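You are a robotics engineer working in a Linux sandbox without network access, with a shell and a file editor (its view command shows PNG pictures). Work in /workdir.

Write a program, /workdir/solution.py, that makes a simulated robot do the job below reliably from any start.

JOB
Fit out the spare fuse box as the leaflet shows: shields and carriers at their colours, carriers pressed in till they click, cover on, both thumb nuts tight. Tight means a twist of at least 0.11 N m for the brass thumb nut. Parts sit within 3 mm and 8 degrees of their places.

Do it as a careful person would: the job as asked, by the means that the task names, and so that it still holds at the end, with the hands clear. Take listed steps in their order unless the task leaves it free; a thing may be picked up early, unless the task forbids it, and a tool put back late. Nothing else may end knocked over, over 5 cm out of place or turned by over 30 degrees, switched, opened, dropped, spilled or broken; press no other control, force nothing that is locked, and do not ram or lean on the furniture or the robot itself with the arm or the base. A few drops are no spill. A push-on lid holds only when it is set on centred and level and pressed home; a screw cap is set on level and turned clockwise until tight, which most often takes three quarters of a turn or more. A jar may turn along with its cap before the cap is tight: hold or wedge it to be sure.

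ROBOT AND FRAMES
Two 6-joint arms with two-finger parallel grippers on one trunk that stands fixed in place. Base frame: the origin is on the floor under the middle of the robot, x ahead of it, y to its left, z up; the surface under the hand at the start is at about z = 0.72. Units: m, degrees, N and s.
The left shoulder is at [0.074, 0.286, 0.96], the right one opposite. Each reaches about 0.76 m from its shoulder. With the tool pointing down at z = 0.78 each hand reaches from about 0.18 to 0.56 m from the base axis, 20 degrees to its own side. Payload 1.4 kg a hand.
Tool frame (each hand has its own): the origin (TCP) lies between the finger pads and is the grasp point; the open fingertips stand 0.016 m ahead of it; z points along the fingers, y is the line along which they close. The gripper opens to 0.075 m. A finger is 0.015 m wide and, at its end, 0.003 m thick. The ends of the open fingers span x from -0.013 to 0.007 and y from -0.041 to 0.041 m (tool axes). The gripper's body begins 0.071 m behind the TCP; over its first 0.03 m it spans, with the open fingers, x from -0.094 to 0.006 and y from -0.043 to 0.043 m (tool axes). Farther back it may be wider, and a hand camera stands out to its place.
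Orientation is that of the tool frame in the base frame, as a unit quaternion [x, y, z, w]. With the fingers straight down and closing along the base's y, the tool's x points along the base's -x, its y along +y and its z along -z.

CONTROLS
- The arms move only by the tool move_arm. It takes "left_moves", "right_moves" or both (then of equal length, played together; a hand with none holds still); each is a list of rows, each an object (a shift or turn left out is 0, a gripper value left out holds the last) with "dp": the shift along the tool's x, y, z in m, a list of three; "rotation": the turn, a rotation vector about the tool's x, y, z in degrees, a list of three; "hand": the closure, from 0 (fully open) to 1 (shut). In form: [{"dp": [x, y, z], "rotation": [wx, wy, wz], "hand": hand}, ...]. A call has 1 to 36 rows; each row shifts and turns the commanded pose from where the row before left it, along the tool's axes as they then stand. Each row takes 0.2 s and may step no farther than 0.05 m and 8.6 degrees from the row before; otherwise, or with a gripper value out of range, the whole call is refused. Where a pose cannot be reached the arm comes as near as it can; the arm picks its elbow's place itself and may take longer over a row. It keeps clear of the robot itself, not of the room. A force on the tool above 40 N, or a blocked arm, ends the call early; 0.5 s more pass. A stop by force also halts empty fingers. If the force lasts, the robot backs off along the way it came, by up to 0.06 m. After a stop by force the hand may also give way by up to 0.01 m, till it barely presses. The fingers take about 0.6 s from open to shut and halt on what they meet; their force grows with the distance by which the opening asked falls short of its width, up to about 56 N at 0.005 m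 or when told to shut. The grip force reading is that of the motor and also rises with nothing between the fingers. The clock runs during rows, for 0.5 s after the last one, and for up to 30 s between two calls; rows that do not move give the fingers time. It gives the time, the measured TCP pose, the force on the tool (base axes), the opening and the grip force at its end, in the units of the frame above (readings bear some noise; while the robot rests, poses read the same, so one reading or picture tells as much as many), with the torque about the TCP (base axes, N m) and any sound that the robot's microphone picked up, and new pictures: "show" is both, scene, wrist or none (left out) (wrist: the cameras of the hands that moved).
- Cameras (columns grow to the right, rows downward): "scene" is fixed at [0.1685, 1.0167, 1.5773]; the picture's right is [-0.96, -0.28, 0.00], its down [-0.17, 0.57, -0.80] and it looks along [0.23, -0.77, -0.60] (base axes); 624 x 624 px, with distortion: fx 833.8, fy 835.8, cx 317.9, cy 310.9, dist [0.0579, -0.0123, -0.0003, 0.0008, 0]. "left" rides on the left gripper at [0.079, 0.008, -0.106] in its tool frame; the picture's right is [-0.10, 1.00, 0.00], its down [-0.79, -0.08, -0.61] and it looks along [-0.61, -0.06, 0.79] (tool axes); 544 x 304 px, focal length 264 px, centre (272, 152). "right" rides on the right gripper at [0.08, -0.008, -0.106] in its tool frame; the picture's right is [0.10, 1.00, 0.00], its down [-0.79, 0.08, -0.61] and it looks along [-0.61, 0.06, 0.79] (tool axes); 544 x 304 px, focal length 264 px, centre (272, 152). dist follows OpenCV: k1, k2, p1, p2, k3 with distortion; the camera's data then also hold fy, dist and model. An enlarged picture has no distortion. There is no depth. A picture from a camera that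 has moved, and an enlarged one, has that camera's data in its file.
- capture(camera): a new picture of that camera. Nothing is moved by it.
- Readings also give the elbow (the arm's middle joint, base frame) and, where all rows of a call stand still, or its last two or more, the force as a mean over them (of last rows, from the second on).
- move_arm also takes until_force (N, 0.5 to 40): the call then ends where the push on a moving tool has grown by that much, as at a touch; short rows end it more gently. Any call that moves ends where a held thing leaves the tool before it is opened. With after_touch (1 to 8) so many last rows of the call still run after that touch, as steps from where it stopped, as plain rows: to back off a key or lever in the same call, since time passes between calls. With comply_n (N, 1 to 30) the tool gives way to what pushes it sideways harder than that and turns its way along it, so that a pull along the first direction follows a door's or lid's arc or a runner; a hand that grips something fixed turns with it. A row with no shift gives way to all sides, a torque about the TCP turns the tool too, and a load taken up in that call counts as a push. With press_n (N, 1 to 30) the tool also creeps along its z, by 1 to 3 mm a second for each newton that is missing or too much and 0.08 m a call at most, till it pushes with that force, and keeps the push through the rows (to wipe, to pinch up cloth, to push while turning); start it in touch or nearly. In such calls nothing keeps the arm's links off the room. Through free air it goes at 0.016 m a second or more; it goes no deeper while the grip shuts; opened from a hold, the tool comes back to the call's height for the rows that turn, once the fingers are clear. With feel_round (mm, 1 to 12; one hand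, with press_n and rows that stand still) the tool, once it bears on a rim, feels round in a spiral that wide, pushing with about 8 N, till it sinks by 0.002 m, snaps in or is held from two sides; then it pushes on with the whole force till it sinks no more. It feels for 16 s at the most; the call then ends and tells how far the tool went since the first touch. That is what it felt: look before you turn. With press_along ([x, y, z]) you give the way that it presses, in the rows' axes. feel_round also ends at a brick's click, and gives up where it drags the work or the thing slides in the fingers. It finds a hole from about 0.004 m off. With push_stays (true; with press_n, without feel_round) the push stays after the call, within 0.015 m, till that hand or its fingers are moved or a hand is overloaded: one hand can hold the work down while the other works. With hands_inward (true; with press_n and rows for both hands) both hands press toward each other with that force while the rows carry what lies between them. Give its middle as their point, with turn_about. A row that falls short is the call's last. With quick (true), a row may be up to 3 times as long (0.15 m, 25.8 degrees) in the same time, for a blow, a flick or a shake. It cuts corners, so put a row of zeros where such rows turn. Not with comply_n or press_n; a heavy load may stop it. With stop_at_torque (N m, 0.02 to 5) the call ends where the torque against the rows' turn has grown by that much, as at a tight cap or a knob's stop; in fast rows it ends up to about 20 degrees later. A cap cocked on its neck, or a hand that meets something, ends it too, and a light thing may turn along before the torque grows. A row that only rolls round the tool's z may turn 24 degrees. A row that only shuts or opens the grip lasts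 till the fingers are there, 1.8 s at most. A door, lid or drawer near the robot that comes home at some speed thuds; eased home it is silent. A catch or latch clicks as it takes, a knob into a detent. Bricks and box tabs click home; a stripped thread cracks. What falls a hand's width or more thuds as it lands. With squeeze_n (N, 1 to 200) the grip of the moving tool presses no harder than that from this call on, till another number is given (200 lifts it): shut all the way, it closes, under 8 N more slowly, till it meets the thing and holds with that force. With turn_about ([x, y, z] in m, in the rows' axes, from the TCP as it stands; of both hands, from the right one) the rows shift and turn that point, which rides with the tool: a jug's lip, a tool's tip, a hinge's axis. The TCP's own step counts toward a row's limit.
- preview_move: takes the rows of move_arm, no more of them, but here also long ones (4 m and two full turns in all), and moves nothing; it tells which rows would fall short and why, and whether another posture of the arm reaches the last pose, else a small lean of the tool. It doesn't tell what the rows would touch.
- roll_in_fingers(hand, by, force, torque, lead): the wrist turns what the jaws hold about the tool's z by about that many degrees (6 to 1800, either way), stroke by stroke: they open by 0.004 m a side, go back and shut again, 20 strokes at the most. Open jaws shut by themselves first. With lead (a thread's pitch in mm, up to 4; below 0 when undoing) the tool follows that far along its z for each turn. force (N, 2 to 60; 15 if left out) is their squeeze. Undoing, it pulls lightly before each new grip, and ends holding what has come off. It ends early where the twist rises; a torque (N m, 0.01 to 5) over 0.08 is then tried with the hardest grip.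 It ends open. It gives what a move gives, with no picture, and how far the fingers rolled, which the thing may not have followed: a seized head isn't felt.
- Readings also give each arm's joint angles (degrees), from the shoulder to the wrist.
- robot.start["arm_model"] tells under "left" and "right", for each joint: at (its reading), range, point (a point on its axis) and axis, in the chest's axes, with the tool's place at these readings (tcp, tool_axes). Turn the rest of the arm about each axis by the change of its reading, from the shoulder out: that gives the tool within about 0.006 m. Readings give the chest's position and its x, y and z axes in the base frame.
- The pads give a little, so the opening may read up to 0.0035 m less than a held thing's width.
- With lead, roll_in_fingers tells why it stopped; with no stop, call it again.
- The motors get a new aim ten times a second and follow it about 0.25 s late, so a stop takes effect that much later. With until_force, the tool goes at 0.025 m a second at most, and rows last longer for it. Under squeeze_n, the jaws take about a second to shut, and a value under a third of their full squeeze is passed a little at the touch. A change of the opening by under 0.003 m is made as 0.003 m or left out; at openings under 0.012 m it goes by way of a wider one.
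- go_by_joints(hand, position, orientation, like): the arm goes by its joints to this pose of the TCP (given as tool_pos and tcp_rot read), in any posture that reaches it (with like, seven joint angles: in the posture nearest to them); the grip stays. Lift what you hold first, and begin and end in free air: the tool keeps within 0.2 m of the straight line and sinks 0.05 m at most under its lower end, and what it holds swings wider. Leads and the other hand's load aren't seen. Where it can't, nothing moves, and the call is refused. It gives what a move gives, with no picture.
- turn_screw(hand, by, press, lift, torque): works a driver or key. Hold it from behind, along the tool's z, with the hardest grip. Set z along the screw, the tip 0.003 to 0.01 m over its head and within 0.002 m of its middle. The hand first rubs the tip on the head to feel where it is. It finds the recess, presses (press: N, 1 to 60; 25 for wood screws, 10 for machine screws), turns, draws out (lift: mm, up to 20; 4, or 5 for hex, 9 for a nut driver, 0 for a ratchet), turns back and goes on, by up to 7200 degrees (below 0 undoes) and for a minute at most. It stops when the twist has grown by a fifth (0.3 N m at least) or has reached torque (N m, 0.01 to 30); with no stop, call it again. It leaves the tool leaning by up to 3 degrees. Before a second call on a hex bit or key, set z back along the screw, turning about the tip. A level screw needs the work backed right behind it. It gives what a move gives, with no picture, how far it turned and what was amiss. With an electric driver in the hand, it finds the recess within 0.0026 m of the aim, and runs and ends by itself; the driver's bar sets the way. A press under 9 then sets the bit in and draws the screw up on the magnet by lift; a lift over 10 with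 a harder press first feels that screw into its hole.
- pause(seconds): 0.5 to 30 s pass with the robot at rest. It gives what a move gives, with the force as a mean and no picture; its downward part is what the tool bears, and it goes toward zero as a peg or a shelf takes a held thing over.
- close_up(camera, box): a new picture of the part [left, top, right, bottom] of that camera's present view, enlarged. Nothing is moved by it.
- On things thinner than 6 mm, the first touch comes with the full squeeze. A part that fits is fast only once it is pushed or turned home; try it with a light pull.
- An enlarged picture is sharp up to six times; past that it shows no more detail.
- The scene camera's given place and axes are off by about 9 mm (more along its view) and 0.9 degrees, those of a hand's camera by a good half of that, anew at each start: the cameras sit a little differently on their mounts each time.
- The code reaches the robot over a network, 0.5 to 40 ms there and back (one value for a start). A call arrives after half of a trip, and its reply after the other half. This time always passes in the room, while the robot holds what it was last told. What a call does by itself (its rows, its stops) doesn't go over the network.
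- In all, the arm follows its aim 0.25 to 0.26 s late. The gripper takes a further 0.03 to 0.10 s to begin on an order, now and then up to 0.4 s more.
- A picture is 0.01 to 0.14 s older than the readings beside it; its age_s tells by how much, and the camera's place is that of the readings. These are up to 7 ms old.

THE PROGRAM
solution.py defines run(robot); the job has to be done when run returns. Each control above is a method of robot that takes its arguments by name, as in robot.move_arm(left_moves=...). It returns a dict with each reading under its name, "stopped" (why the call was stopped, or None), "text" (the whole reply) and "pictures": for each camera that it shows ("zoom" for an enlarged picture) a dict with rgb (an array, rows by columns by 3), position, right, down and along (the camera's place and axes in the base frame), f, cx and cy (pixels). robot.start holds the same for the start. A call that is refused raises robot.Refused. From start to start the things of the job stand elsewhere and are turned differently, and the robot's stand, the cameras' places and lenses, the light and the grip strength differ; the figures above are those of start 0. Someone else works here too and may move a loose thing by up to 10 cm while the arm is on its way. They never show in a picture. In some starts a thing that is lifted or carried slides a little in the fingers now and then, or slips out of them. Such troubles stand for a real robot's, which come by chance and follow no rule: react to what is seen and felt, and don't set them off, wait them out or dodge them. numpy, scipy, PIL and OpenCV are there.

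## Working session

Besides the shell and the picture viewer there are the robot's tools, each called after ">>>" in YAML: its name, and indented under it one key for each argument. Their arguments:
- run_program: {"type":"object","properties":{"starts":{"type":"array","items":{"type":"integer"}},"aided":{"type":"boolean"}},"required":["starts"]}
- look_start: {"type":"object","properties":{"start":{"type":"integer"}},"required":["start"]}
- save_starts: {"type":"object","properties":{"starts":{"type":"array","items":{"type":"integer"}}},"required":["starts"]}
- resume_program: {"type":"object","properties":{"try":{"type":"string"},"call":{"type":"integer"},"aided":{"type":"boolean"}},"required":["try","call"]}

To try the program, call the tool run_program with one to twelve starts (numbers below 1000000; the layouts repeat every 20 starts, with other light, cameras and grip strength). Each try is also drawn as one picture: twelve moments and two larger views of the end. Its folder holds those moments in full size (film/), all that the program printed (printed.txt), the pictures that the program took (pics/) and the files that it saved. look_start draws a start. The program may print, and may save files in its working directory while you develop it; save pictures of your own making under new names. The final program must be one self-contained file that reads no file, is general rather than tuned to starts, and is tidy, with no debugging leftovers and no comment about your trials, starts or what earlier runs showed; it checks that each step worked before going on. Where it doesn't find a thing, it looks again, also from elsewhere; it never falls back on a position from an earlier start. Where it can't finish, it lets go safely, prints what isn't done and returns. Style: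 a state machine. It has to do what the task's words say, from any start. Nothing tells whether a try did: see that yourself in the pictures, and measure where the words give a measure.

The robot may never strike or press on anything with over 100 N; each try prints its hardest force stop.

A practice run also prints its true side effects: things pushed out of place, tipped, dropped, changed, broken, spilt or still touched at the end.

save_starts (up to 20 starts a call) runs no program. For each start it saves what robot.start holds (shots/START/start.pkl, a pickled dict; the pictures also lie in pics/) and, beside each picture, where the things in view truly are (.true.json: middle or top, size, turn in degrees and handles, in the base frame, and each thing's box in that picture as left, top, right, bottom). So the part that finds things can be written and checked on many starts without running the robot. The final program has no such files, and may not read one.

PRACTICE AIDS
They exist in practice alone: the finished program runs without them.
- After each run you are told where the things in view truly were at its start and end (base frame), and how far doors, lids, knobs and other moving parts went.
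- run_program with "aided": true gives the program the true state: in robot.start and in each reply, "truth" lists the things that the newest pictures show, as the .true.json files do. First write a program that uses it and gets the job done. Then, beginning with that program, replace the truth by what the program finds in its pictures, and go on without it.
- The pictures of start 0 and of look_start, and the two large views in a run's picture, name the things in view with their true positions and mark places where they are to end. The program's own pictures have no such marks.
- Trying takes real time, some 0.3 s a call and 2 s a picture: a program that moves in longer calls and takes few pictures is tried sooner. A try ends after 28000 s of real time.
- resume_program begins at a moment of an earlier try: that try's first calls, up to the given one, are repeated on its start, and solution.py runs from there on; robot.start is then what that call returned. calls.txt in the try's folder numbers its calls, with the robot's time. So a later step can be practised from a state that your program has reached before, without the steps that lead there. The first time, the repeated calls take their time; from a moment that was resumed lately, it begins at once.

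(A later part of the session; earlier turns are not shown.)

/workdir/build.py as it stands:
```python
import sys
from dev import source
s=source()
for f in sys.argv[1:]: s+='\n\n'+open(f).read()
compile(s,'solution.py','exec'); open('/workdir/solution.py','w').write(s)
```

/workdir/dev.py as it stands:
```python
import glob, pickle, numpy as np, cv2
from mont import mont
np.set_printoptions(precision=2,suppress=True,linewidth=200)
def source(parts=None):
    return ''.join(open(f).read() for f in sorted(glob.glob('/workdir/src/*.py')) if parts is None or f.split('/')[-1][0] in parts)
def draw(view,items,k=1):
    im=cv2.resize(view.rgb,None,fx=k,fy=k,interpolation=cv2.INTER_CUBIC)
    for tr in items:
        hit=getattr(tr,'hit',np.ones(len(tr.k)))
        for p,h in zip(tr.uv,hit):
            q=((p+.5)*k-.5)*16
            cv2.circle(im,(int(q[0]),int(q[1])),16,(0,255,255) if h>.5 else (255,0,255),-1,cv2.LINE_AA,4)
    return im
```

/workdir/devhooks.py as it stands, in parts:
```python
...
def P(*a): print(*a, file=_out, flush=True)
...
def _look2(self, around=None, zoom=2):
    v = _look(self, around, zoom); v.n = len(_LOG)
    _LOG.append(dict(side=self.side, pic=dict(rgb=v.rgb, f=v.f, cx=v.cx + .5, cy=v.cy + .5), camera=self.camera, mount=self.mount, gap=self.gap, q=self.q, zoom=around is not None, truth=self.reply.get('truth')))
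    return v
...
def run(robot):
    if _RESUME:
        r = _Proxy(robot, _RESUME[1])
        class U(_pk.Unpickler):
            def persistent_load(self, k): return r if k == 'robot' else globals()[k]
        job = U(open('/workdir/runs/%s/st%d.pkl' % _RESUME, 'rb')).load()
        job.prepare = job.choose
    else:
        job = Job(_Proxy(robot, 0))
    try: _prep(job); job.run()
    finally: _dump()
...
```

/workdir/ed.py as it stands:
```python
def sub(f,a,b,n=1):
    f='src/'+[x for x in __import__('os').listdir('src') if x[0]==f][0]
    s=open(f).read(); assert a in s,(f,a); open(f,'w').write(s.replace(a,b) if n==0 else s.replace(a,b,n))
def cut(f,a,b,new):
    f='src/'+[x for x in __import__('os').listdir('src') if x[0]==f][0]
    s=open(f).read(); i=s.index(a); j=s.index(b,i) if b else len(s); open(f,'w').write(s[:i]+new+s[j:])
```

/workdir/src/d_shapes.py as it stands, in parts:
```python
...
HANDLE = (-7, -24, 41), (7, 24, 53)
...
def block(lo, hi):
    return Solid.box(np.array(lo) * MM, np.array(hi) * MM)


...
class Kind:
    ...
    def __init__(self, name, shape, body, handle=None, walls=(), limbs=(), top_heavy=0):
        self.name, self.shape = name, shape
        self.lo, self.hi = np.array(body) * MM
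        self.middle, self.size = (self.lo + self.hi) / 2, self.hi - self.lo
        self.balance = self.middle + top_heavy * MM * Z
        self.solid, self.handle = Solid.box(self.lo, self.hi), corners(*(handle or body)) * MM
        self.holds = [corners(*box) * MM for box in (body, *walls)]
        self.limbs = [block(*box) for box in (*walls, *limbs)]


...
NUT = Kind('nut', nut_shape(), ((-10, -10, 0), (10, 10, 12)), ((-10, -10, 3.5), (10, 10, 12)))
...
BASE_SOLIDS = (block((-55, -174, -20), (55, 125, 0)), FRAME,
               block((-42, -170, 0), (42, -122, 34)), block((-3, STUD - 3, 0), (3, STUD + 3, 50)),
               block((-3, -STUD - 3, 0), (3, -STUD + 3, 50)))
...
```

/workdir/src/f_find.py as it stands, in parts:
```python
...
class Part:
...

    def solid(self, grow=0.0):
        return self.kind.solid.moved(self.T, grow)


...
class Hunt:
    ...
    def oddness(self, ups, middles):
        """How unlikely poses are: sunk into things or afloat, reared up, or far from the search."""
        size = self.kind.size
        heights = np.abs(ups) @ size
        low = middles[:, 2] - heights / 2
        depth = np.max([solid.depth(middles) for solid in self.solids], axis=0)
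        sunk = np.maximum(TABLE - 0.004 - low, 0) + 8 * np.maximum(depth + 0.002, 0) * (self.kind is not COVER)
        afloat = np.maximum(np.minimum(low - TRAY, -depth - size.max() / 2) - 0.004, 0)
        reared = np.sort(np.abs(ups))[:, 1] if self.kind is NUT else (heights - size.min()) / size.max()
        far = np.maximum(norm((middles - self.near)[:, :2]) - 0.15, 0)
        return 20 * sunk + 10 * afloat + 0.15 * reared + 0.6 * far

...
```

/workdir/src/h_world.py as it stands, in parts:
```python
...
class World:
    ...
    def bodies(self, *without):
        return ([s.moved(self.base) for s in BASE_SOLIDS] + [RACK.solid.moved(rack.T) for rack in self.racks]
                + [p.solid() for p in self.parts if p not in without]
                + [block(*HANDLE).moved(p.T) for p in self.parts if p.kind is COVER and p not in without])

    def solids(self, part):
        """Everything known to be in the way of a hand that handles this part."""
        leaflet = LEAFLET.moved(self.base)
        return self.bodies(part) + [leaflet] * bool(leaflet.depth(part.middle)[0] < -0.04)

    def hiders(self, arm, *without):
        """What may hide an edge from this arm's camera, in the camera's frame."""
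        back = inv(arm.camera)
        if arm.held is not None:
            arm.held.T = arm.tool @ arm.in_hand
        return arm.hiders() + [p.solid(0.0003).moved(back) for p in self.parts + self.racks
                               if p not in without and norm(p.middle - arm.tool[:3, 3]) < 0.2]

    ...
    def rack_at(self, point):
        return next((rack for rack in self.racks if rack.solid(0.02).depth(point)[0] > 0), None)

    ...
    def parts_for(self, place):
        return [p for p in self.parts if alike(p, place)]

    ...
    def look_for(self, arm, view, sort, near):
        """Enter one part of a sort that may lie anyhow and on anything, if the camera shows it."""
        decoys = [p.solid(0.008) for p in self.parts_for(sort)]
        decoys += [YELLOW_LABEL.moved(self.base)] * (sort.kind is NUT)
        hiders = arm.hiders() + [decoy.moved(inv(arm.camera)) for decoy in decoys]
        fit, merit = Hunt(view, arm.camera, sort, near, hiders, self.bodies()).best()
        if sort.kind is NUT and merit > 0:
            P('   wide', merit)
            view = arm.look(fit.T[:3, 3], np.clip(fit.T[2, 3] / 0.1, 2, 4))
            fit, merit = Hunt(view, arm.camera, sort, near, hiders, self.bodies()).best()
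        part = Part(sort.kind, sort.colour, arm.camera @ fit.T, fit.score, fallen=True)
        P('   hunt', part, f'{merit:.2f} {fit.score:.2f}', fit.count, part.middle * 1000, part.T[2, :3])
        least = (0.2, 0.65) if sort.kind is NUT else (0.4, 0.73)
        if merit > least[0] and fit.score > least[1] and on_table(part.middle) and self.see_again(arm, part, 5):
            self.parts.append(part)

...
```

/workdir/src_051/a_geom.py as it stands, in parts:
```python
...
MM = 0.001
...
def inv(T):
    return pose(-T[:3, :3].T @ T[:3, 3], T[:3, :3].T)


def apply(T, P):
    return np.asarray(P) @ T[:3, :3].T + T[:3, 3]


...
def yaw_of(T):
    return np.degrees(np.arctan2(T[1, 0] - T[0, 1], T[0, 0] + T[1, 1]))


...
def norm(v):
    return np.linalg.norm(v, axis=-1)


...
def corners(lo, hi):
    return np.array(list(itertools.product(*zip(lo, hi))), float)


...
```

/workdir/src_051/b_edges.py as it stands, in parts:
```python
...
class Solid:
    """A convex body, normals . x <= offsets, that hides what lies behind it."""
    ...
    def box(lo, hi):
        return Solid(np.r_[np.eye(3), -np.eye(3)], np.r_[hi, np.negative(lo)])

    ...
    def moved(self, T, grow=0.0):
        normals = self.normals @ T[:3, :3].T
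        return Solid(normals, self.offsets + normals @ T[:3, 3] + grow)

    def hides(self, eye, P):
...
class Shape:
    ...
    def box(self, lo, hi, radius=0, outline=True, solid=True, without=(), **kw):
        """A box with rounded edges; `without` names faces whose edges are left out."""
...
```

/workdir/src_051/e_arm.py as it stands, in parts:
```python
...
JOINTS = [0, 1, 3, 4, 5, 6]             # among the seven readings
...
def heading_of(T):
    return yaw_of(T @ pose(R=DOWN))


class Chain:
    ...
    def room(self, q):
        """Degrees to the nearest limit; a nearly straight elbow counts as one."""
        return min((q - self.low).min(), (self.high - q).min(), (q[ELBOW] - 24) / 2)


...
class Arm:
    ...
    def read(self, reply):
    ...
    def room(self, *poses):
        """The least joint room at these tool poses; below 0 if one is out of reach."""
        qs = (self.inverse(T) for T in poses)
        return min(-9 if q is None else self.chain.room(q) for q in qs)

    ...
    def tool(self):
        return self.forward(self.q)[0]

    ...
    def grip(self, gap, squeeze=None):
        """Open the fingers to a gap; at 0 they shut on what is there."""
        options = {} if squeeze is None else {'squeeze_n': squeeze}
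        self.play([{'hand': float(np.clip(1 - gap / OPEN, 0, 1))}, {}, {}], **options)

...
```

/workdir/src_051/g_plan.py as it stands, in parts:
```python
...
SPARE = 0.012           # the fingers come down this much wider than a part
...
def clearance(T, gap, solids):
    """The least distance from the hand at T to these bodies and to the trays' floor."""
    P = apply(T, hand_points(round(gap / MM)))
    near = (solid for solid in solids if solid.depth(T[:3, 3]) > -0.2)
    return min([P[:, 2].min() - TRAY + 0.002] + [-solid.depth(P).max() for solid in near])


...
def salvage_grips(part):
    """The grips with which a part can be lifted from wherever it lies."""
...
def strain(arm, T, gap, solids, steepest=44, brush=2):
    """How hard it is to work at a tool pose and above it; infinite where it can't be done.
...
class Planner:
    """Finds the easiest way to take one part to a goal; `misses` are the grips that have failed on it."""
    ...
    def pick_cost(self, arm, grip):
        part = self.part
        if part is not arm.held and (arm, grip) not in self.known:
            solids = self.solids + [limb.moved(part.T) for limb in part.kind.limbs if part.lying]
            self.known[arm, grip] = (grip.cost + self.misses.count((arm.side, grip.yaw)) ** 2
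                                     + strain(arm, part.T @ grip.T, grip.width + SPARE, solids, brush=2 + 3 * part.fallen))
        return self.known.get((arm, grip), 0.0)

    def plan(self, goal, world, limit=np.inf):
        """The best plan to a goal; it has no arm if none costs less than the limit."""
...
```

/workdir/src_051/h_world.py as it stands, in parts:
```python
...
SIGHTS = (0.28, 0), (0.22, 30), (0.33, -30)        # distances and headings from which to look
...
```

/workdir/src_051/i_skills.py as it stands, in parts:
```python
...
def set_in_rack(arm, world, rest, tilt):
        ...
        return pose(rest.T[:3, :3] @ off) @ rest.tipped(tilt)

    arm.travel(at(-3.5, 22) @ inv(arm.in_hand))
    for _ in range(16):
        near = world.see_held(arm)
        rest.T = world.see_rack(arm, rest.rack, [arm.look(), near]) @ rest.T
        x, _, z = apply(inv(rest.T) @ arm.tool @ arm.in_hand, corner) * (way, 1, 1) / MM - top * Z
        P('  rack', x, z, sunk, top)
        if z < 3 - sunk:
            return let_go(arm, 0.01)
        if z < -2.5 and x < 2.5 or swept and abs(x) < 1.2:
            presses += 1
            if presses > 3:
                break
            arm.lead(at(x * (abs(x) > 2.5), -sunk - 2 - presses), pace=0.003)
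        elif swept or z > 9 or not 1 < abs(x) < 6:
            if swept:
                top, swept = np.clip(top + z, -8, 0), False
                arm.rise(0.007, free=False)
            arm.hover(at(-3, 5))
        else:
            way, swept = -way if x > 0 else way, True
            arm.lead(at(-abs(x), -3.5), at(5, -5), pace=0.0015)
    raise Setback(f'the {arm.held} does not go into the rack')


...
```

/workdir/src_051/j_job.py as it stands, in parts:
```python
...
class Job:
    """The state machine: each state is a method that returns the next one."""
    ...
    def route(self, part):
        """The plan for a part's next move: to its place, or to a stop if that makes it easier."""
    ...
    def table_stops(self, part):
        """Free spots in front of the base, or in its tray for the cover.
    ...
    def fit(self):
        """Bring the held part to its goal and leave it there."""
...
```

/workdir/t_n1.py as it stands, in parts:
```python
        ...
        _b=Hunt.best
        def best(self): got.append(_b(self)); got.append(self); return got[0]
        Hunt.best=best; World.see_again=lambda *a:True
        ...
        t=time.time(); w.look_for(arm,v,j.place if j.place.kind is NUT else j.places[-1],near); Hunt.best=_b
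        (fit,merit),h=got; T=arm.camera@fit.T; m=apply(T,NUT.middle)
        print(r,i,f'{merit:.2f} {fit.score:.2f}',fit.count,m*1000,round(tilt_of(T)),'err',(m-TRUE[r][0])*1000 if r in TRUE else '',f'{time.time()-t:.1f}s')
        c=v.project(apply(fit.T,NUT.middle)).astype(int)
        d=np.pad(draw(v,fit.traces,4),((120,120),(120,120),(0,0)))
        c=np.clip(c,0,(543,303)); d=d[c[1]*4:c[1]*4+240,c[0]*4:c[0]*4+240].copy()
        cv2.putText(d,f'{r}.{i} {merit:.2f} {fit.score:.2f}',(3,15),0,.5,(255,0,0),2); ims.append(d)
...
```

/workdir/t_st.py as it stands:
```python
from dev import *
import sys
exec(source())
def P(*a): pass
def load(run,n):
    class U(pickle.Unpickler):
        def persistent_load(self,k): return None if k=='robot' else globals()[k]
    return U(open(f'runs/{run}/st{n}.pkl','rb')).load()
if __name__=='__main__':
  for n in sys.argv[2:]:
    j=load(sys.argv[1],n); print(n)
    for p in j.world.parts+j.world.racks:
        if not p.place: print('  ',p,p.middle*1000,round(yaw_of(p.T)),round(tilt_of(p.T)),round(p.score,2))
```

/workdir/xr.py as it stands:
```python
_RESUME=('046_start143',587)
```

```bash
cd /workdir && python3 - <<'E'
s=open('/workdir/t_n1.py').read()
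s=s.replace("return got[0]","return got[-2]").replace("(fit,merit),h=got;","(fit,merit),h=got[-2:]; v=h.view; K=2 if len(got)>2 else 4;")
s=s.replace("draw(v,fit.traces,4)","draw(v,fit.traces,K)").replace("d[c[1]*4:c[1]*4+240,c[0]*4:c[0]*4+240]","d[c[1]*K:c[1]*K+240,c[0]*K:c[0]*K+240]")
open('/workdir/t_n1.py','w').write(s)
E
OMP_NUM_THREADS=1 python3 t_n1.py 5
```

```text
312 0 0.30 0.69 85 [474.89 -35.97 733.29] 91 err [-10.11   5.03   4.29] 5.2s
312 1 0.39 0.71 85 [479.47 -40.03 729.36] 89 err [-5.53  0.97  0.36] 5.1s
312 2 0.15 0.64 75 [479.4  -35.08 734.8 ] 64 err [-5.6   5.92  5.8 ] 5.0s
312 3 0.28 0.63 75 [467.42 -46.93 735.32] 88 err [-17.58  -5.93   6.32] 5.1s
312 4 0.37 0.74 84 [474.68 -49.76 733.21] 91 err [-10.32  -8.76   4.21] 5.0s
314 0 -0.04 0.47 31 [486.33 303.95 735.42] 60 err [ 24.33 157.95 -10.58] 4.9s
314 1 0.01 0.64 29 [387.26 310.48 775.34] 85 err [-74.74 164.48  29.34] 5.1s
314 2 0.07 0.55 43 [456.27 177.38 771.99] 72 err [-5.73 31.38 25.99] 5.2s
314 3 -0.05 0.65 35 [474.12 136.71 748.37] 46 err [12.12 -9.29  2.37] 2.5s
314 4 -0.05 0.54 51 [740.12   4.03 739.04] 82 err [ 278.12 -141.97   -6.96] 5.0s
309 0 0.63 0.67 85 [476.62  35.36 784.36] 3 err [ 5.62 21.36 -2.64] 5.2s
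309 1 0.53 0.69 85 [478.24  35.83 783.48] 3 err [ 7.24 21.83 -3.52] 5.1s
309 2 0.63 0.60 85 [477.1   38.24 786.74] 5 err [ 6.1  24.24 -0.26] 5.0s
309 3 0.38 0.61 85 [467.34  32.04 784.37] 3 err [-3.66 18.04 -2.63] 5.3s
309 4 -0.02 0.63 46 [ 551.99 -244.68  746.26] 97 err [  80.99 -258.68  -40.74] 2.7s
307 0 0.28 0.58 81 [ 513.8  -133.97  737.71] 90 err [-5.2  -4.97  4.71] 5.6s
307 1 0.33 0.73 76 [ 513.27 -137.73  742.32] 92 err [-5.73 -8.73  9.32] 5.4s
307 2 0.19 0.75 34 [ 512.25 -136.23  738.89] 81 err [-6.75 -7.23  5.89] 5.3s
307 3 0.26 0.66 77 [ 515.95 -138.04  736.62] 77 err [-3.05 -9.04  3.62] 5.4s
307 4 0.26 0.56 80 [ 514.58 -135.8   738.05] 91 err [-4.42 -6.8   5.05] 5.3s
310 0 0.09 0.61 27 [ 596.42 -185.    733.52] 81 err [8.42 3.   4.52] 5.3s
310 1 0.07 0.66 33 [ 596.15 -183.38  733.14] 91 err [8.15 4.62 4.14] 5.5s
310 2 0.33 0.45 85 [ 597.5  -181.    731.65] 94 err [9.5  7.   2.65] 5.5s
310 3 0.03 0.86 12 [ 384.87 -303.31  739.62] 88 err [-203.13 -115.31   10.62] 5.5s
310 4 0.23 0.54 85 [ 597.65 -182.18  725.63] 97 err [ 9.65  5.82 -3.37] 5.3s
304 0 -0.08 0.58 84 [488.9  124.79 744.19] 37 err [ 22.9  130.79 -42.81] 2.6s
304 1 0.50 0.58 80 [494.04   4.7  758.56] 38 err [ 28.04  10.7  -28.44] 5.3s
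304 2 0.39 0.46 86 [532.46 -23.35 728.21] 41 err [ 66.46 -17.35 -58.79] 5.1s
304 3 -0.02 0.68 35 [492.12  46.22 753.79] 73 err [ 26.12  52.22 -33.21] 2.7s
304 4 0.05 0.77 34 [689.82 -69.76 739.67] 37 err [223.82 -63.76 -47.33] 5.1s
306 0 0.13 0.58 48 [693.06  64.99 731.82] 90 err [-3.94 -0.01  2.82] 5.1s
306 1 -0.02 0.84 48 [414.14  57.75 753.98] 70 err [-282.86   -7.25   24.98] 2.5s
306 2 0.06 0.70 48 [413.31  69.84 750.56] 55 err [-283.69    4.84   21.56] 5.3s
306 3 -0.00 0.77 19 [ 432.34 -201.5   746.6 ] 85 err [-264.66 -266.5    17.6 ] 2.5s
306 4 0.10 0.57 86 [683.74  53.23 727.24] 95 err [-13.26 -11.77  -1.76] 5.1s
208.04
```

View /workdir/v/a.png

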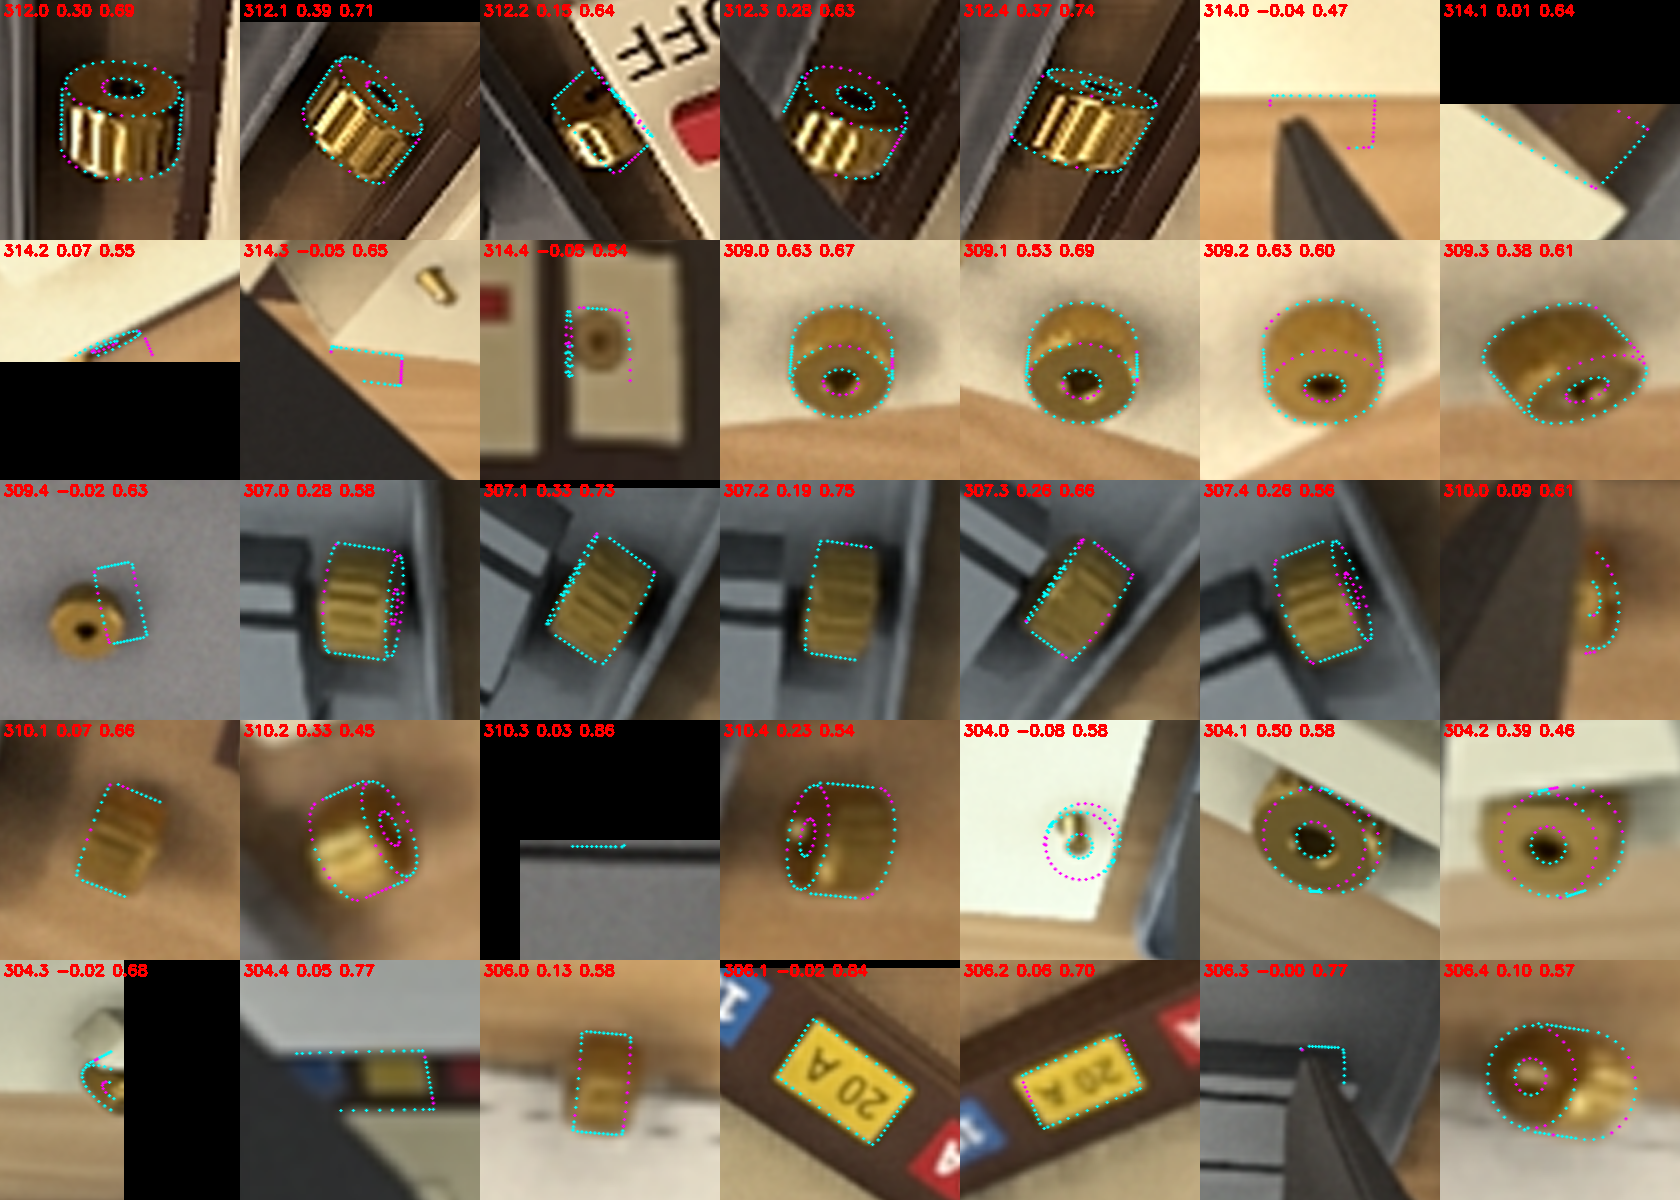

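```bash
cd /workdir && for f in runs/04[7-9]*/log.txt runs/05*/log.txt; do if grep -q '^  rack ' $f; then echo $f; grep -E '^  rack |rack$|> rack' $f | awk '/^  rack/{printf "(%.1f %.1f t%.1f) ",$2,$3,$5; next}{print ""; printf "%s: ", $0}'; echo; fi; done | cut -c1-420
```

```text
runs/048_start204/log.txt

== blue carrier -> rack right 9.5 90 20 30: (-4.5 19.8 t0.0) (0.3 7.2 t0.0) (-5.0 5.3 t0.0) (0.6 -3.4 t0.0) (0.0 -12.2 t0.0) 
runs/048_start206/log.txt

== blue carrier -> rack right 6.0 90 20 -30: (-4.9 23.1 t0.0) (-3.2 5.8 t0.0) (0.4 -5.4 t0.0) (1.8 0.7 t0.0) (-1.2 0.5 t0.0) (6.2 1.0 t0.0) (-3.4 2.4 t0.0) (5.1 1.7 t0.0) (-2.5 2.5 t0.0) (1.1 2.4 t0.0) (1.0 6.0 t0.0) (-0.0 -10.4 t0.0) 
== white carrier -> rack right 4.8 270 -38 10: (-8.1 22.4 t0.0) (-2.6 2.1 t0.0) (0.1 -6.0 t0.0) 
== white carrier --> rack 1.2664773822774444: (-2.7 25.4 t0.0) (-1.8 7.3 t0.0) (0.4 -4.4 t0.0) (0.4 -14.3 t0.0) 
runs/048_start208/log.txt

== white carrier --> rack 1.0021163472510801: (-13.1 17.4 t0.0) (0.1 8.2 t0.0) (-6.5 3.5 t0.0) (1.4 2.6 t0.0) (1.7 -0.3 t0.0) (-0.4 5.6 t0.0) (-3.7 7.0 t0.0) (-2.6 -0.8 t0.0) (-3.6 8.3 t0.0) (-0.1 -0.8 t0.0) (-6.5 -1.2 t0.0) (-5.1 7.8 t0.0) (-1.4 -0.3 t0.0) (-1.9 7.4 t0.0) (-1.8 -0.8 t0.0) (0.7 4.5 t0.0) 
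!! the white carrier does not go into the rack: 
== white carrier --> rack 1.105752759322477: (-0.4 20.9 t0.0) (-5.2 2.7 t0.0) (-6.7 -4.5 t0.0) (-7.3 -17.9 t0.0) 
== white carrier --> rack 0.6517002561544477: (-8.1 18.9 t0.0) (-0.4 5.1 t0.0) (-6.4 3.7 t0.0) (2.5 9.4 t0.0) (-1.0 6.1 t0.0) (-0.8 -6.2 t0.0) (-0.7 -17.5 t0.0) 
runs/048_start210/log.txt

== blue carrier -> rack right 5.2 90 42 -10: (-4.0 17.4 t0.0) (-2.5 3.2 t0.0) (0.8 -3.8 t0.0) (0.7 -17.7 t0.0) 
runs/048_start212/log.txt

== white carrier --> rack 1.4472743100967547: (-13.9 12.8 t0.0) (-5.0 4.6 t0.0) (5.3 -3.7 t0.0) (7.0 -7.6 t0.0) (6.4 -7.8 t0.0) (6.5 -7.9 t0.0) 
!! the white carrier does not go into the rack: 
== white carrier --> rack 1.1003371257430898: (-4.0 23.1 t0.0) (-3.9 3.7 t0.0) (5.2 -3.5 t0.0) (6.5 -7.7 t0.0) (6.5 -8.3 t0.0) (6.6 -8.0 t0.0) 
!! the white carrier does not go into the rack: 
== white carrier --> rack 0.9369747741731682: (-4.7 23.7 t0.0) (-7.1 4.5 t0.0) (-1.9 8.4 t0.0) (5.7 -2.8 t0.0) (6.4 -7.6 t0.0) (6.4 -7.6 t0.0) (6.5 -7.9 t0.0) 
!! the white carrier does not go into the rack: 
== white carrier -> rack right 4.3 90 35 -10: (3.2 30.4 t0.0) (1.3 5.4 t0.0) (1.3 -2.2 t0.0) (-7.9 8.3 t0.0) (-2.7 5.7 t0.0) (0.8 -4.5 t0.0) (-0.5 -18.2 t0.0) 
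== white carrier --> rack 1.0149967690979729: 
== white carrier --> rack 0.7531380371535145: 
== white carrier --> rack 0.7177175627548087: 
runs/048_start213/log.txt

== blue carrier -> rack right 4.9 90 42 -10: (1.6 24.4 t0.0) (-2.3 3.5 t0.0) (5.8 -4.3 t0.0) (6.2 -5.1 t0.0) (6.4 -5.4 t0.0) (6.4 -5.3 t0.0) 
!! the blue carrier does not go into the rack: 
== blue carrier --> rack 0.44662442033595007: (-2.7 19.7 t0.0) (-1.5 4.7 t0.0) (5.4 -4.3 t0.0) (4.2 -4.5 t0.0) (4.1 -4.7 t0.0) (4.3 -5.0 t0.0) 
!! the blue carrier does not go into the rack: 
== blue carrier --> rack 0.4472479923309374: (-3.9 19.8 t0.0) (-1.9 5.8 t0.0) (5.3 -3.3 t0.0) (4.8 -5.0 t0.0) (4.9 -4.8 t0.0) (5.0 -4.6 t0.0) 
!! the blue carrier does not go into the rack: 
== blue carrier -> rack right 4.9 90 35 -10: (-2.8 17.5 t0.0) (-0.9 5.1 t0.0) (-1.0 6.1 t0.0) (0.5 -3.7 t0.0) (-0.6 -16.8 t0.0) 
runs/048_start214/log.txt

== blue carrier -> rack right 7.1 90 28 -20: (-5.7 25.1 t0.0) (-5.9 5.7 t0.0) (-0.4 -1.1 t0.0) (-0.5 -14.2 t0.0) 
runs/051_start304/log.txt

== blue carrier -> rack right 5.6 90 42 10: (-4.8 21.7 t0.0) (-0.5 5.2 t0.0) (-2.1 4.6 t0.0) (1.5 -2.3 t0.0) (-4.3 4.0 t-2.3) (1.7 0.2 t-2.3) (-3.6 3.7 t-2.0) (1.8 0.6 t-2.0) (-2.9 4.4 t-1.4) (1.9 -0.2 t-1.4) (-3.1 3.4 t-1.6) (1.9 1.2 t-1.6) (-2.7 4.1 t-0.4) (2.1 0.4 t-0.4) (-2.6 4.7 t-0.0) (1.9 -1.5 t-0.0) 
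!! the blue carrier does not go into the rack: 
== blue carrier --> rack 1.5523783982292003: (-0.5 24.3 t0.0) (-1.0 4.2 t0.0) (-1.7 4.2 t0.0) (0.8 -5.7 t0.0) (1.1 -18.0 t0.0) 
runs/051_start306/log.txt

== blue carrier -> rack right 5.9 90 20 -30: (-1.8 25.6 t0.0) (-2.4 4.9 t0.0) (0.6 -5.6 t0.0) (0.6 -12.7 t0.0) 
runs/051_start310/log.txt

== blue carrier -> rack right 5.0 90 42 -10: (-3.9 22.2 t0.0) (-0.4 4.8 t0.0) (-1.9 5.2 t0.0) (7.2 2.4 t0.0) (-2.7 1.0 t0.0) (6.5 -2.6 t0.0) (-3.3 3.1 t-2.6) (6.3 2.5 t-2.6) (-3.0 2.6 t-0.1) (5.1 1.1 t-0.1) (-0.9 6.3 t0.0) (-3.2 0.6 t0.0) (7.6 -3.2 t0.0) (-4.5 2.4 t-3.2) (6.6 3.6 t-3.2) (-2.4 0.9 t0.0) 
!! the blue carrier does not go into the rack: 
== blue carrier --> rack 0.6421259414381049: (-4.3 20.3 t0.0) (-0.7 6.1 t0.0) (-1.4 5.2 t0.0) (4.8 0.7 t0.0) (-5.1 5.3 t0.0) (1.0 -1.2 t0.0) (0.8 -16.4 t0.0) 
runs/051_start313/log.txt

== blue carrier -> rack right 5.0 90 42 -10: (1.4 22.7 t0.0) (-0.2 5.0 t0.0) (-2.8 4.9 t0.0) (0.5 -3.2 t0.0) (0.4 -16.1 t0.0) 
runs/051_start314/log.txt

== blue carrier -> rack right 6.3 90 20 -30: (-4.8 21.7 t0.0) (-2.0 5.1 t0.0) (4.6 -0.2 t0.0) (-2.7 3.9 t-0.2) (0.6 -3.0 t-0.2) (0.4 -11.6 t-0.2) 
```

```bash
cd /workdir && cat > e1.py <<'E'
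from ed import *
sub('i',"        if z < 3 - sunk:\n","        if z + top / 2 < 3 - sunk:\n")
sub('i',"if z < -2.5 and x < 2.5 or swept and abs(x) < 1.2:","if x < 2.5 and (z < -2.5 or swept and x > -1.2):")
sub('i',"np.clip(top + z, -8, 0), False","max(top + min(z, -0.7), -8), False")
sub('f',"reared = np.sort(np.abs(ups))[:, 1] if","reared = 2 * np.sort(np.abs(ups))[:, 1] if")
sub('f',"""    def solid(self, grow=0.0):
        return self.kind.solid.moved(self.T, grow)
""","""    def solids(self, grow=0.0):
        return [solid.moved(self.T, grow) for solid in self.kind.solids]
""")
sub('d',"""        self.solid, self.handle = Solid.box(self.lo, self.hi), corners(*(handle or body)) * MM
""","""        self.solids = [block(*body)] + [block(*HANDLE)] * (HANDLE in limbs)
        self.handle = corners(*(handle or body)) * MM
""")
cut('h',"        return ([s.moved(self.base) for s in BASE_SOLIDS]","    def solids(","""        return ([solid.moved(self.base) for solid in BASE_SOLIDS]
                + [solid for p in self.parts + self.racks if p not in without for solid in p.solids()])

""")
sub('h',"""[p.solid(0.0003).moved(back) for p in self.parts + self.racks
                               if p not in without and norm(p.middle - arm.tool[:3, 3]) < 0.2]""",
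"""[solid.moved(back) for p in self.parts + self.racks for solid in p.solids(0.0003)
                               if p not in without and norm(p.middle - arm.tool[:3, 3]) < 0.2]""")
sub('h',"rack.solid(0.02).depth","rack.solids(0.02)[0].depth")
sub('h',"[p.solid(0.008) for p in self.parts_for(sort)]","[solid for p in self.parts_for(sort) for solid in p.solids(0.008)]")
cut('g',"            self.known[arm, grip] = (grip.cost","        return self.known.get","""            cost = strain(arm, part.T @ grip.T, grip.width + SPARE, solids, brush=2 + 3 * part.fallen)
            if part.fallen and cost < np.inf:
                eye = (part.T @ grip.T @ arm.mount)[:3, 3]
                cost += 10 * np.any([s.hides(eye, apply(part.T, part.kind.shape.P)) for s in self.solids], 0).mean()
            self.known[arm, grip] = cost + grip.cost + self.misses.count((arm.side, grip.yaw)) ** 2
""")
E
python3 e1.py; grep -n "\.solid\b\|\.solid(\|\.solids(" src/*
python3 - <<'E'
s=open('/workdir/devhooks.py').read()
s=s.replace("pic=dict(rgb=v.rgb,","pic=dict(png=cv2.imencode('.png', v.rgb, [cv2.IMWRITE_PNG_COMPRESSION, 1])[1] if _RESUME else None,")
s=s.replace("""    if _RESUME:
        r = _Proxy""","""    global _RESUME
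    if _RESUME:
        def off(c):
            class U(_pk.Unpickler):
                def persistent_load(self, k): return None if k == 'robot' else globals()[k]
            j = U(open('/workdir/runs/%s/st%d.pkl' % c, 'rb')).load()
            return sum(np.abs(a.q - np.array(robot.start[a.side + '_joint angles'])[JOINTS]).sum() for a in j.arms)
        _RESUME = min(_RESUME, key=off); P('resume', _RESUME)
        r = _Proxy""")
open('/workdir/devhooks.py','w').write(s)
E
cat > rs.sh <<'E'
#!/bin/bash
# rs.sh "RUN:CALL RUN:CALL" [extra files]: build for resuming
python3 -c "import sys; print('_RESUME=',[(a.split(':')[0],int(a.split(':')[1])) for a in sys.argv[1].split()])" "$1" > xr.py; shift; python3 build.py devhooks.py xr.py "$@"
E
cat > x_res.py <<'E'

def _prep(job):
    w = job.world
    if w.leads: w.leads = [(w.leads[0][0], *s) for s in SIGHTS]
    first = next(p for p in job.places if not p.done)
    _ch = Job.choose
    def choose(self):
        return self.finish if first.done or self.searches > 6 else _ch(self)
    Job.choose = choose
    Job.tighten = Job.finish
    job.prepare = job.choose
E
./rs.sh "051_start312:794 051_start314:545 051_start309:494 051_start307:755 051_start310:597 051_start304:574 051_start306:526" x_res.py; python3 lint.py
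```

```text
src/h_world.py:33:                + [solid for p in self.parts + self.racks if p not in without for solid in p.solids()])
src/h_world.py:45:        return arm.hiders() + [solid.moved(back) for p in self.parts + self.racks for solid in p.solids(0.0003)
src/h_world.py:52:        return next((rack for rack in self.racks if rack.solids(0.02)[0].depth(point)[0] > 0), None)
src/h_world.py:77:        decoys = [solid for p in self.parts_for(sort) for solid in p.solids(0.008)]
src/j_job.py:103:            planner = Planner(self.arms, part, fitting_grips(part), world.solids(part), self.misses)
src/j_job.py:108:            planner = Planner(self.arms, part, salvage_grips(part), world.solids(part), self.misses)
src/j_job.py:285:        planner = Planner([arm], self.part, [grip], world.solids(self.part))
unused local width in __init__
unused local side in finger_sections
unused local z in hand_points
unused local far in hand_points
unused local thick in hand_points
unused local shape in find_fingers
unused local view in find_fingers
unused local ray in find_fingers
unused local overlap in patch_guesses
unused local slides in patch_guesses
unused local rays in __init__
unused local paints in merits
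unused local eye in pick_cost
unused local back in hiders
unused local height in entries
unused local E in lead
unused local onward in by_way_of
unused local others in vacant
unused local base in table_stops
unused local spots in table_stops
unused globals {'run', '_time'}
unused methods []
unused attrs set()
```

>>> resume_program:
  try: "051_start312"
  call: 794

```text
start 312: the program ran to its end; ended at 1414 s after 57 calls; force stops 0; side effects: none; picture: runs/052_start312/film.png
truly, at the start (base frame, m): six-way fuse base middle [0.479, 0.119, 0.755], turned -88.0 degrees; green fuse shield middle [0.465, 0.425, 0.73], turned -89.0 degrees; red fuse shield middle [0.378, 0.493, 0.73], turned -89.0 degrees; yellow fuse shield middle [0.467, 0.355, 0.73], turned -89.0 degrees; blue fuse shield middle [0.381, 0.353, 0.73], turned -89.0 degrees; white fuse shield middle [0.464, 0.495, 0.73], turned -89.0 degrees; white fuse shield middle [0.379, 0.423, 0.73], turned -89.0 degrees; fuse cover middle [0.559, 0.426, 0.75], turned -89.0 degrees; green fuse carrier middle [0.4, -0.25, 0.745], turned -88.0 degrees; red fuse carrier middle [0.482, -0.107, 0.745], turned -88.0 degrees; yellow fuse carrier middle [0.396, -0.11, 0.745], turned -88.0 degrees; blue fuse carrier middle [0.513, -0.186, 0.745], turned -83.0 degrees; white fuse carrier middle [0.398, -0.18, 0.745], turned -88.0 degrees; white fuse carrier middle [0.486, -0.247, 0.745], turned -88.0 degrees; brass thumb nut middle [0.569, -0.134, 0.73], turned -88.0 degrees; brass thumb nut middle [0.571, -0.214, 0.73], turned -88.0 degrees
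truly, at the end (base frame, m): six-way fuse base middle [0.479, 0.12, 0.755], turned -88.0 degrees; green fuse shield middle [0.475, 0.225, 0.746], turned -88.0 degrees; red fuse shield middle [0.477, 0.193, 0.746], turned -88.0 degrees; yellow fuse shield middle [0.478, 0.16, 0.746], turned -88.0 degrees; blue fuse shield middle [0.479, 0.128, 0.746], turned -88.0 degrees; white fuse shield middle [0.48, 0.097, 0.746], turned -88.0 degrees; white fuse shield middle [0.48, 0.064, 0.746], turned -88.0 degrees; fuse cover middle [0.478, 0.144, 0.766], turned -88.0 degrees; red fuse carrier middle [0.476, 0.194, 0.755], turned -88.0 degrees; yellow fuse carrier middle [0.477, 0.161, 0.754], turned -88.0 degrees; blue fuse carrier middle [0.478, 0.129, 0.755], turned -88.0 degrees; white fuse carrier middle [0.48, 0.096, 0.754], turned -88.0 degrees; white fuse carrier middle [0.481, 0.064, 0.754], turned 92.0 degrees; brass thumb nut middle [0.474, 0.251, 0.787], turned -70.0 degrees; brass thumb nut middle [0.485, -0.041, 0.729], turned -90.0 degrees; fuse shield tray middle [0.471, 0.425, 0.728], turned -89.0 degrees
choose: no arm can bring a part for the brass nut
choose: no arm can bring a part for the brass nut
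choose: no arm can bring a part for the brass nut
choose: no arm can bring a part for the brass nut
choose: no arm can bring a part for the brass nut
choose: no arm can bring a part for the brass nut
choose: no arm can bring a part for the brass nut
choose: no arm can bring a part for the brass nut
choose: no arm can bring a part for the brass nut
choose: no arm can bring a part for the brass nut
not done: the brass nut
```

>>> resume_program:
  try: "051_start310"
  call: 597

```text
start 310: the program ran to its end; ended at 1024 s after 58 calls; force stops 0; side effects: none; picture: runs/053_start310/film.png
truly, at the start (base frame, m): six-way fuse base middle [0.49, -0.031, 0.755], turned -87.0 degrees; green fuse shield middle [0.451, 0.281, 0.73], turned -176.0 degrees; red fuse shield middle [0.387, 0.352, 0.73], turned -88.0 degrees; yellow fuse shield middle [0.478, 0.215, 0.73], turned -88.0 degrees; blue fuse shield middle [0.392, 0.212, 0.73], turned -88.0 degrees; white fuse shield middle [0.473, 0.355, 0.73], turned -88.0 degrees; white fuse shield middle [0.389, 0.282, 0.73], turned -88.0 degrees; fuse cover middle [0.569, 0.289, 0.75], turned -88.0 degrees; green fuse carrier middle [0.396, -0.405, 0.745], turned -90.0 degrees; red fuse carrier middle [0.482, -0.265, 0.745], turned -90.0 degrees; yellow fuse carrier middle [0.396, -0.265, 0.745], turned -90.0 degrees; blue fuse carrier middle [0.533, -0.313, 0.734], turned -171.0 degrees; white fuse carrier middle [0.396, -0.335, 0.745], turned -90.0 degrees; white fuse carrier middle [0.482, -0.405, 0.745], turned -90.0 degrees; brass thumb nut middle [0.573, -0.266, 0.73], turned 0.0 degrees; brass thumb nut middle [0.568, -0.375, 0.73], turned -90.0 degrees
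truly, at the end (base frame, m): six-way fuse base middle [0.49, -0.031, 0.755], turned -87.0 degrees; fuse cover middle [0.489, -0.007, 0.766], turned -87.0 degrees; brass thumb nut middle [0.483, 0.1, 0.793], turned -14.0 degrees; brass thumb nut middle [0.588, -0.188, 0.729], turned -179.0 degrees; fuse carrier tray middle [0.488, -0.335, 0.731], turned -90.0 degrees; fuse shield tray middle [0.481, 0.285, 0.728], turned -88.0 degrees
not done: the brass nut
not done: the brass nut
```

```bash
cd /workdir; head -70 runs/052_start312/log.txt | cut -c1-170; echo ======; head -70 runs/053_start310/log.txt | cut -c1-170
```

```text
resume ('051_start312', 794)
# choose 1226.2
@ call 794
# search 1226.2
   wide 0.2983363216336096
   hunt brass nut 0.32 0.75 85 [476.31 -35.4  730.52] [0.08 1.   0.  ]
   see brass nut 0.78 [-0.08 -0.24  0.22 -0.18 -0.47  0.78]
# choose 1228.7
@ call 798
!! no arm can bring a part for the brass nut
# recover 1228.7
# choose 1246.4
@ call 800
!! no arm can bring a part for the brass nut
# recover 1246.4
# choose 1258.3
@ call 802
# search 1258.3
   wide 0.30125201185355366
   hunt brass nut 0.35 0.79 85 [479.47 -38.63 726.71] [ 0.07  1.   -0.01]
   see brass nut 0.78 [ 0.02 -1.01  0.55  0.02 -1.57  0.43]
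# choose 1261.1
@ call 806
!! no arm can bring a part for the brass nut
# recover 1261.1
# choose 1277.1
@ call 808
# search 1277.1
   wide 0.1527827194225014
   hunt brass nut 0.35 0.80 85 [480.49 -39.03 728.13] [ 0.08  1.   -0.01]
   see brass nut 0.80 [-0.07  0.42 -0.24 -0.37 -0.25  0.71]
# choose 1279.0
@ call 812
!! no arm can bring a part for the brass nut
# recover 1279.0
# choose 1298.2
@ call 814
# search 1298.2
   wide 0.3099858728654079
   hunt brass nut 0.35 0.80 84 [480.98 -38.79 726.98] [ 0.07  1.   -0.02]
   see brass nut 0.79 [ 0.01  1.26 -0.67 -0.63 -1.25  0.53]
# choose 1300.1
@ call 818
!! no arm can bring a part for the brass nut
# recover 1300.1
# choose 1319.2
@ call 820
# search 1319.2
   wide 0.3327987556316969
   hunt brass nut 0.37 0.78 85 [479.22 -38.15 726.83] [-0.08  1.    0.02]
   see brass nut 0.80 [ 0.21 -0.55 -0.32  0.63 -1.01 -0.2 ]
# choose 1321.4
@ call 824
!! no arm can bring a part for the brass nut
# recover 1321.4
# choose 1337.4
@ call 826
# search 1337.4
   wide 0.29339985375218697
   hunt brass nut 0.34 0.79 85 [479.89 -38.16 727.55] [-0.08  1.    0.01]
   see brass nut 0.81 [ 0.32 -0.04  0.02  0.04 -1.53 -0.31]
# choose 1339.3
@ call 830
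!! no arm can bring a part for the brass nut
# recover 1339.3
# choose 1355.3
@ call 832
# search 1355.3
   wide 0.35374802053874344
   hunt brass nut 0.36 0.79 85 [478.93 -38.21 727.04] [ 0.08  1.   -0.02]
======
resume ('051_start310', 597)
# choose 919.6
@ call 597
# search 919.6
   wide 0.13058001020837853
   hunt brass nut 0.17 0.75 55 [ 596.12 -183.01  730.75] [-0.01  1.    0.  ]
# choose 923.2
@ call 600
# search 923.2
   wide 0.19426658873567965
   hunt brass nut 0.28 0.72 76 [ 593.41 -183.63  736.42] [-0.01  1.    0.  ]
   see brass nut 0.75 [-0.85  0.86 -0.01 -2.67 -1.64 -0.11]
# choose 934.8
@ call 604
== brass nut -> brass nut right 4.1 0 35 0
# pick 934.8
   see brass nut 0.73 [-4.45 -2.29  0.67 -0.57 -0.92 -0.11]
   off [-2.06  2.15 46.59]
   see brass nut 0.75 [-0.64  2.28 -0.16 -1.72  1.13 -0.1 ]
   off [-0.82 -0.25 14.75]
   see brass nut 0.78 [-0.48  0.7   0.22  1.11  0.76 -0.03]
   off [3.3  3.15 3.67]
   see brass nut 0.75 [ 0.38 -1.98 -0.19  0.37  0.01 -0.03]
   off [0.89 5.95 3.03]
   see brass nut 0.75 [-0.37 -1.01 -0.04  0.07  0.25 -0.05]
   off [ 1.78 -0.09  2.62]
   gap 0.0173 0.02 49.8
   held 0.76 [ 4.46  0.27  0.16 -0.13 -2.12  0.  ] 0
# fit 970.3
   held 0.78 [ 1.38 -0.24 -0.56 -0.19 -0.57 -0.  ] 0
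   base 0.79 1 351 [ 0.14 -1.58 -1.82  0.6  -0.8  -0.44]
# check 984.4
   base 0.76 3 354 [ 2.46 -0.37  0.66  0.25 -0.11 -0.28]
   see brass nut 0.74 [-1.26  1.2   0.6   0.65 -0.57  0.03]
   see brass nut 0.74 [-0.13  0.07  0.12  0.71  0.23  0.05]
# choose 984.4
@ call 630
== brass nut -> brass nut left 3.2 0 20 0
# pick 984.4
   see brass nut 0.73 [-4.47 -0.57  0.91 -0.72  1.5  -0.1 ]
   off [ 4.54  1.51 51.86]
   see brass nut 0.76 [-0.29  1.61 -1.5  -0.59  0.44  0.02]
   off [ 2.93 -2.69 19.61]
   see brass nut 0.76 [ 0.03 -0.05 -0.67 -0.18 -0.18 -0.02]
   off [1.48 0.14 2.2 ]
   see brass nut 0.79 [ 0.46  0.09  0.09 -0.06 -0.24 -0.01]
   off [1.3  0.13 2.36]
   gap 0.0173 0.02 50.1
   held 0.83 [ 6.27  0.13 -4.06  0.19 -3.21  0.  ] 0
# fit 1006.6
   held 0.83 [ 0.38 -0.04 -0.31  0.17 -0.17  0.  ] 0
   base 0.80 1 391 [-1.81  0.62 -3.38  0.12  0.81  0.71]
   held 0.82 [ 0.06 -0.02  0.19 -0.11 -2.78  0.  ] 0
   base 0.81 1 427 [-0.7   0.24  0.36  0.1   0.17  0.12]
  nut [0. 0.] [0. 0.] [1.7  0.17 3.86] [0.02 0.29 5.79] True 8.0
# finish 1019.4
# report 1024.0
```

```bash
cd /workdir && cat > t_n2.py <<'E'
from t_st import *
import time
j=load(sys.argv[1],sys.argv[2]); w=j.world
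part=[p for p in w.parts if p.kind is NUT and p.fallen][0]; j.place=j.places[-1]
print(apply(inv(w.base),part.middle)*1000,part.T[:3,2],yaw_of(w.base))
pl=Planner(j.arms,part,salvage_grips(part),w.solids(part))
for g in pl.grips:
    for a in j.arms:
        c=pl.pick_cost(a,g); T=part.T@g.T
        if a.room(T)>3.5: print(a.side,g.yaw,g.lean,round(g.width*1000),'cost',round(c,1),'room',round(a.room(T)),'clear',round(clearance(T,g.width+SPARE,pl.solids)*1000,1),round(heading_of(T)))
for s in j.table_stops(part):
    p=pl.plan(s,w)
    if p.arm: print('stop',s.T[:3,3],s.axis,round(p.cost,1),p.arm.side,p.grip.yaw,p.grip.lean,p.side)
t=time.time(); p=j.route(part); print(p.cost,time.time()-t)
E
OMP_NUM_THREADS=1 python3 t_n2.py 052_start312 798; OMP_NUM_THREADS=1 python3 t_n2.py 053_start310 604
```

```text
[  -3.67 -185.38   -9.03] [1.   0.01 0.01] 0.32344794251105335
right 270 10 20 cost inf room 22 clear -9.5 0
right 0 10 12 cost inf room 22 clear -7.9 91
right 270 0 20 cost inf room 9 clear -9.0 1
right 270 20 20 cost inf room 30 clear -9.7 0
right 0 0 12 cost inf room 16 clear -13.8 91
right 0 20 12 cost 17.0 room 26 clear -2.2 91
left 270 28 20 cost inf room 14 clear -9.8 -1
right 270 28 20 cost inf room 36 clear -9.8 -1
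left 180 28 12 cost inf room 11 clear -6.6 -90
right 0 28 12 cost 2.7 room 29 clear 1.5 91
left 270 35 20 cost inf room 20 clear -10.1 -1
right 270 35 20 cost inf room 40 clear -10.1 -1
right 0 -10 12 cost inf room 6 clear -15.6 91
right 180 -10 12 cost 15.0 room 6 clear -0.0 -89
right 0 35 12 cost inf room 31 clear -5.5 91
left 180 35 12 cost inf room 18 clear -20.2 -90
left 270 42 20 cost inf room 25 clear -10.1 -2
right 270 42 20 cost inf room 43 clear -10.1 -2
right 180 -20 12 cost 8.5 room 9 clear 0.1 -89
right 0 42 12 cost inf room 33 clear -5.4 91
left 180 42 12 cost inf room 22 clear -19.3 -90
right 180 -30 12 cost 27.0 room 10 clear -4.0 -89
right 180 -38 12 cost inf room 11 clear -9.4 -89
inf 8.554210424423218
[  82.44 -190.56   -6.16] [ 0.06 -1.    0.05] 6.877882253201827
right 0 20 12 cost 1.2 room 15 clear 8.7 4
right 0 28 12 cost 1.0 room 24 clear 4.1 4
right 0 35 12 cost inf room 30 clear -7.5 4
right 0 42 12 cost inf room 35 clear -7.3 5
stop [ 0.38 -0.07  0.72] [1. 0. 0.] 7.9 right 0 28 -40
stop [ 0.38 -0.07  0.72] [1. 0. 0.] 8.0 right 0 28 -40
stop [ 0.38 -0.07  0.72] [1. 0. 0.] 8.2 right 0 28 -40
stop [ 0.38 -0.07  0.72] [1. 0. 0.] 18.1 right 0 28 40
stop [ 0.38 -0.07  0.72] [1. 0. 0.] 18.1 right 0 28 -40
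stop [0.37 0.02 0.72] [1. 0. 0.] 11.6 right 0 28 -40
stop [0.37 0.02 0.72] [1. 0. 0.] 11.7 right 0 28 -40
stop [0.37 0.02 0.72] [1. 0. 0.] 20.2 right 0 20 -40
stop [ 0.38 -0.07  0.72] [0. 1. 0.] 18.1 right 0 28 40
stop [ 0.38 -0.07  0.72] [0. 1. 0.] 8.2 right 0 28 40
stop [ 0.38 -0.07  0.72] [0. 1. 0.] 8.0 right 0 28 -40
stop [ 0.38 -0.07  0.72] [0. 1. 0.] 7.9 right 0 28 40
stop [ 0.38 -0.07  0.72] [0. 1. 0.] 7.9 right 0 28 -40
stop [0.37 0.02 0.72] [0. 1. 0.] 20.2 right 0 20 40
stop [0.37 0.02 0.72] [0. 1. 0.] 11.7 right 0 28 -40
stop [0.37 0.02 0.72] [0. 1. 0.] 11.6 right 0 28 40
stop [0.37 0.02 0.72] [0. 1. 0.] 11.6 right 0 28 -40
9.492002215621172 8.335297107696533
```

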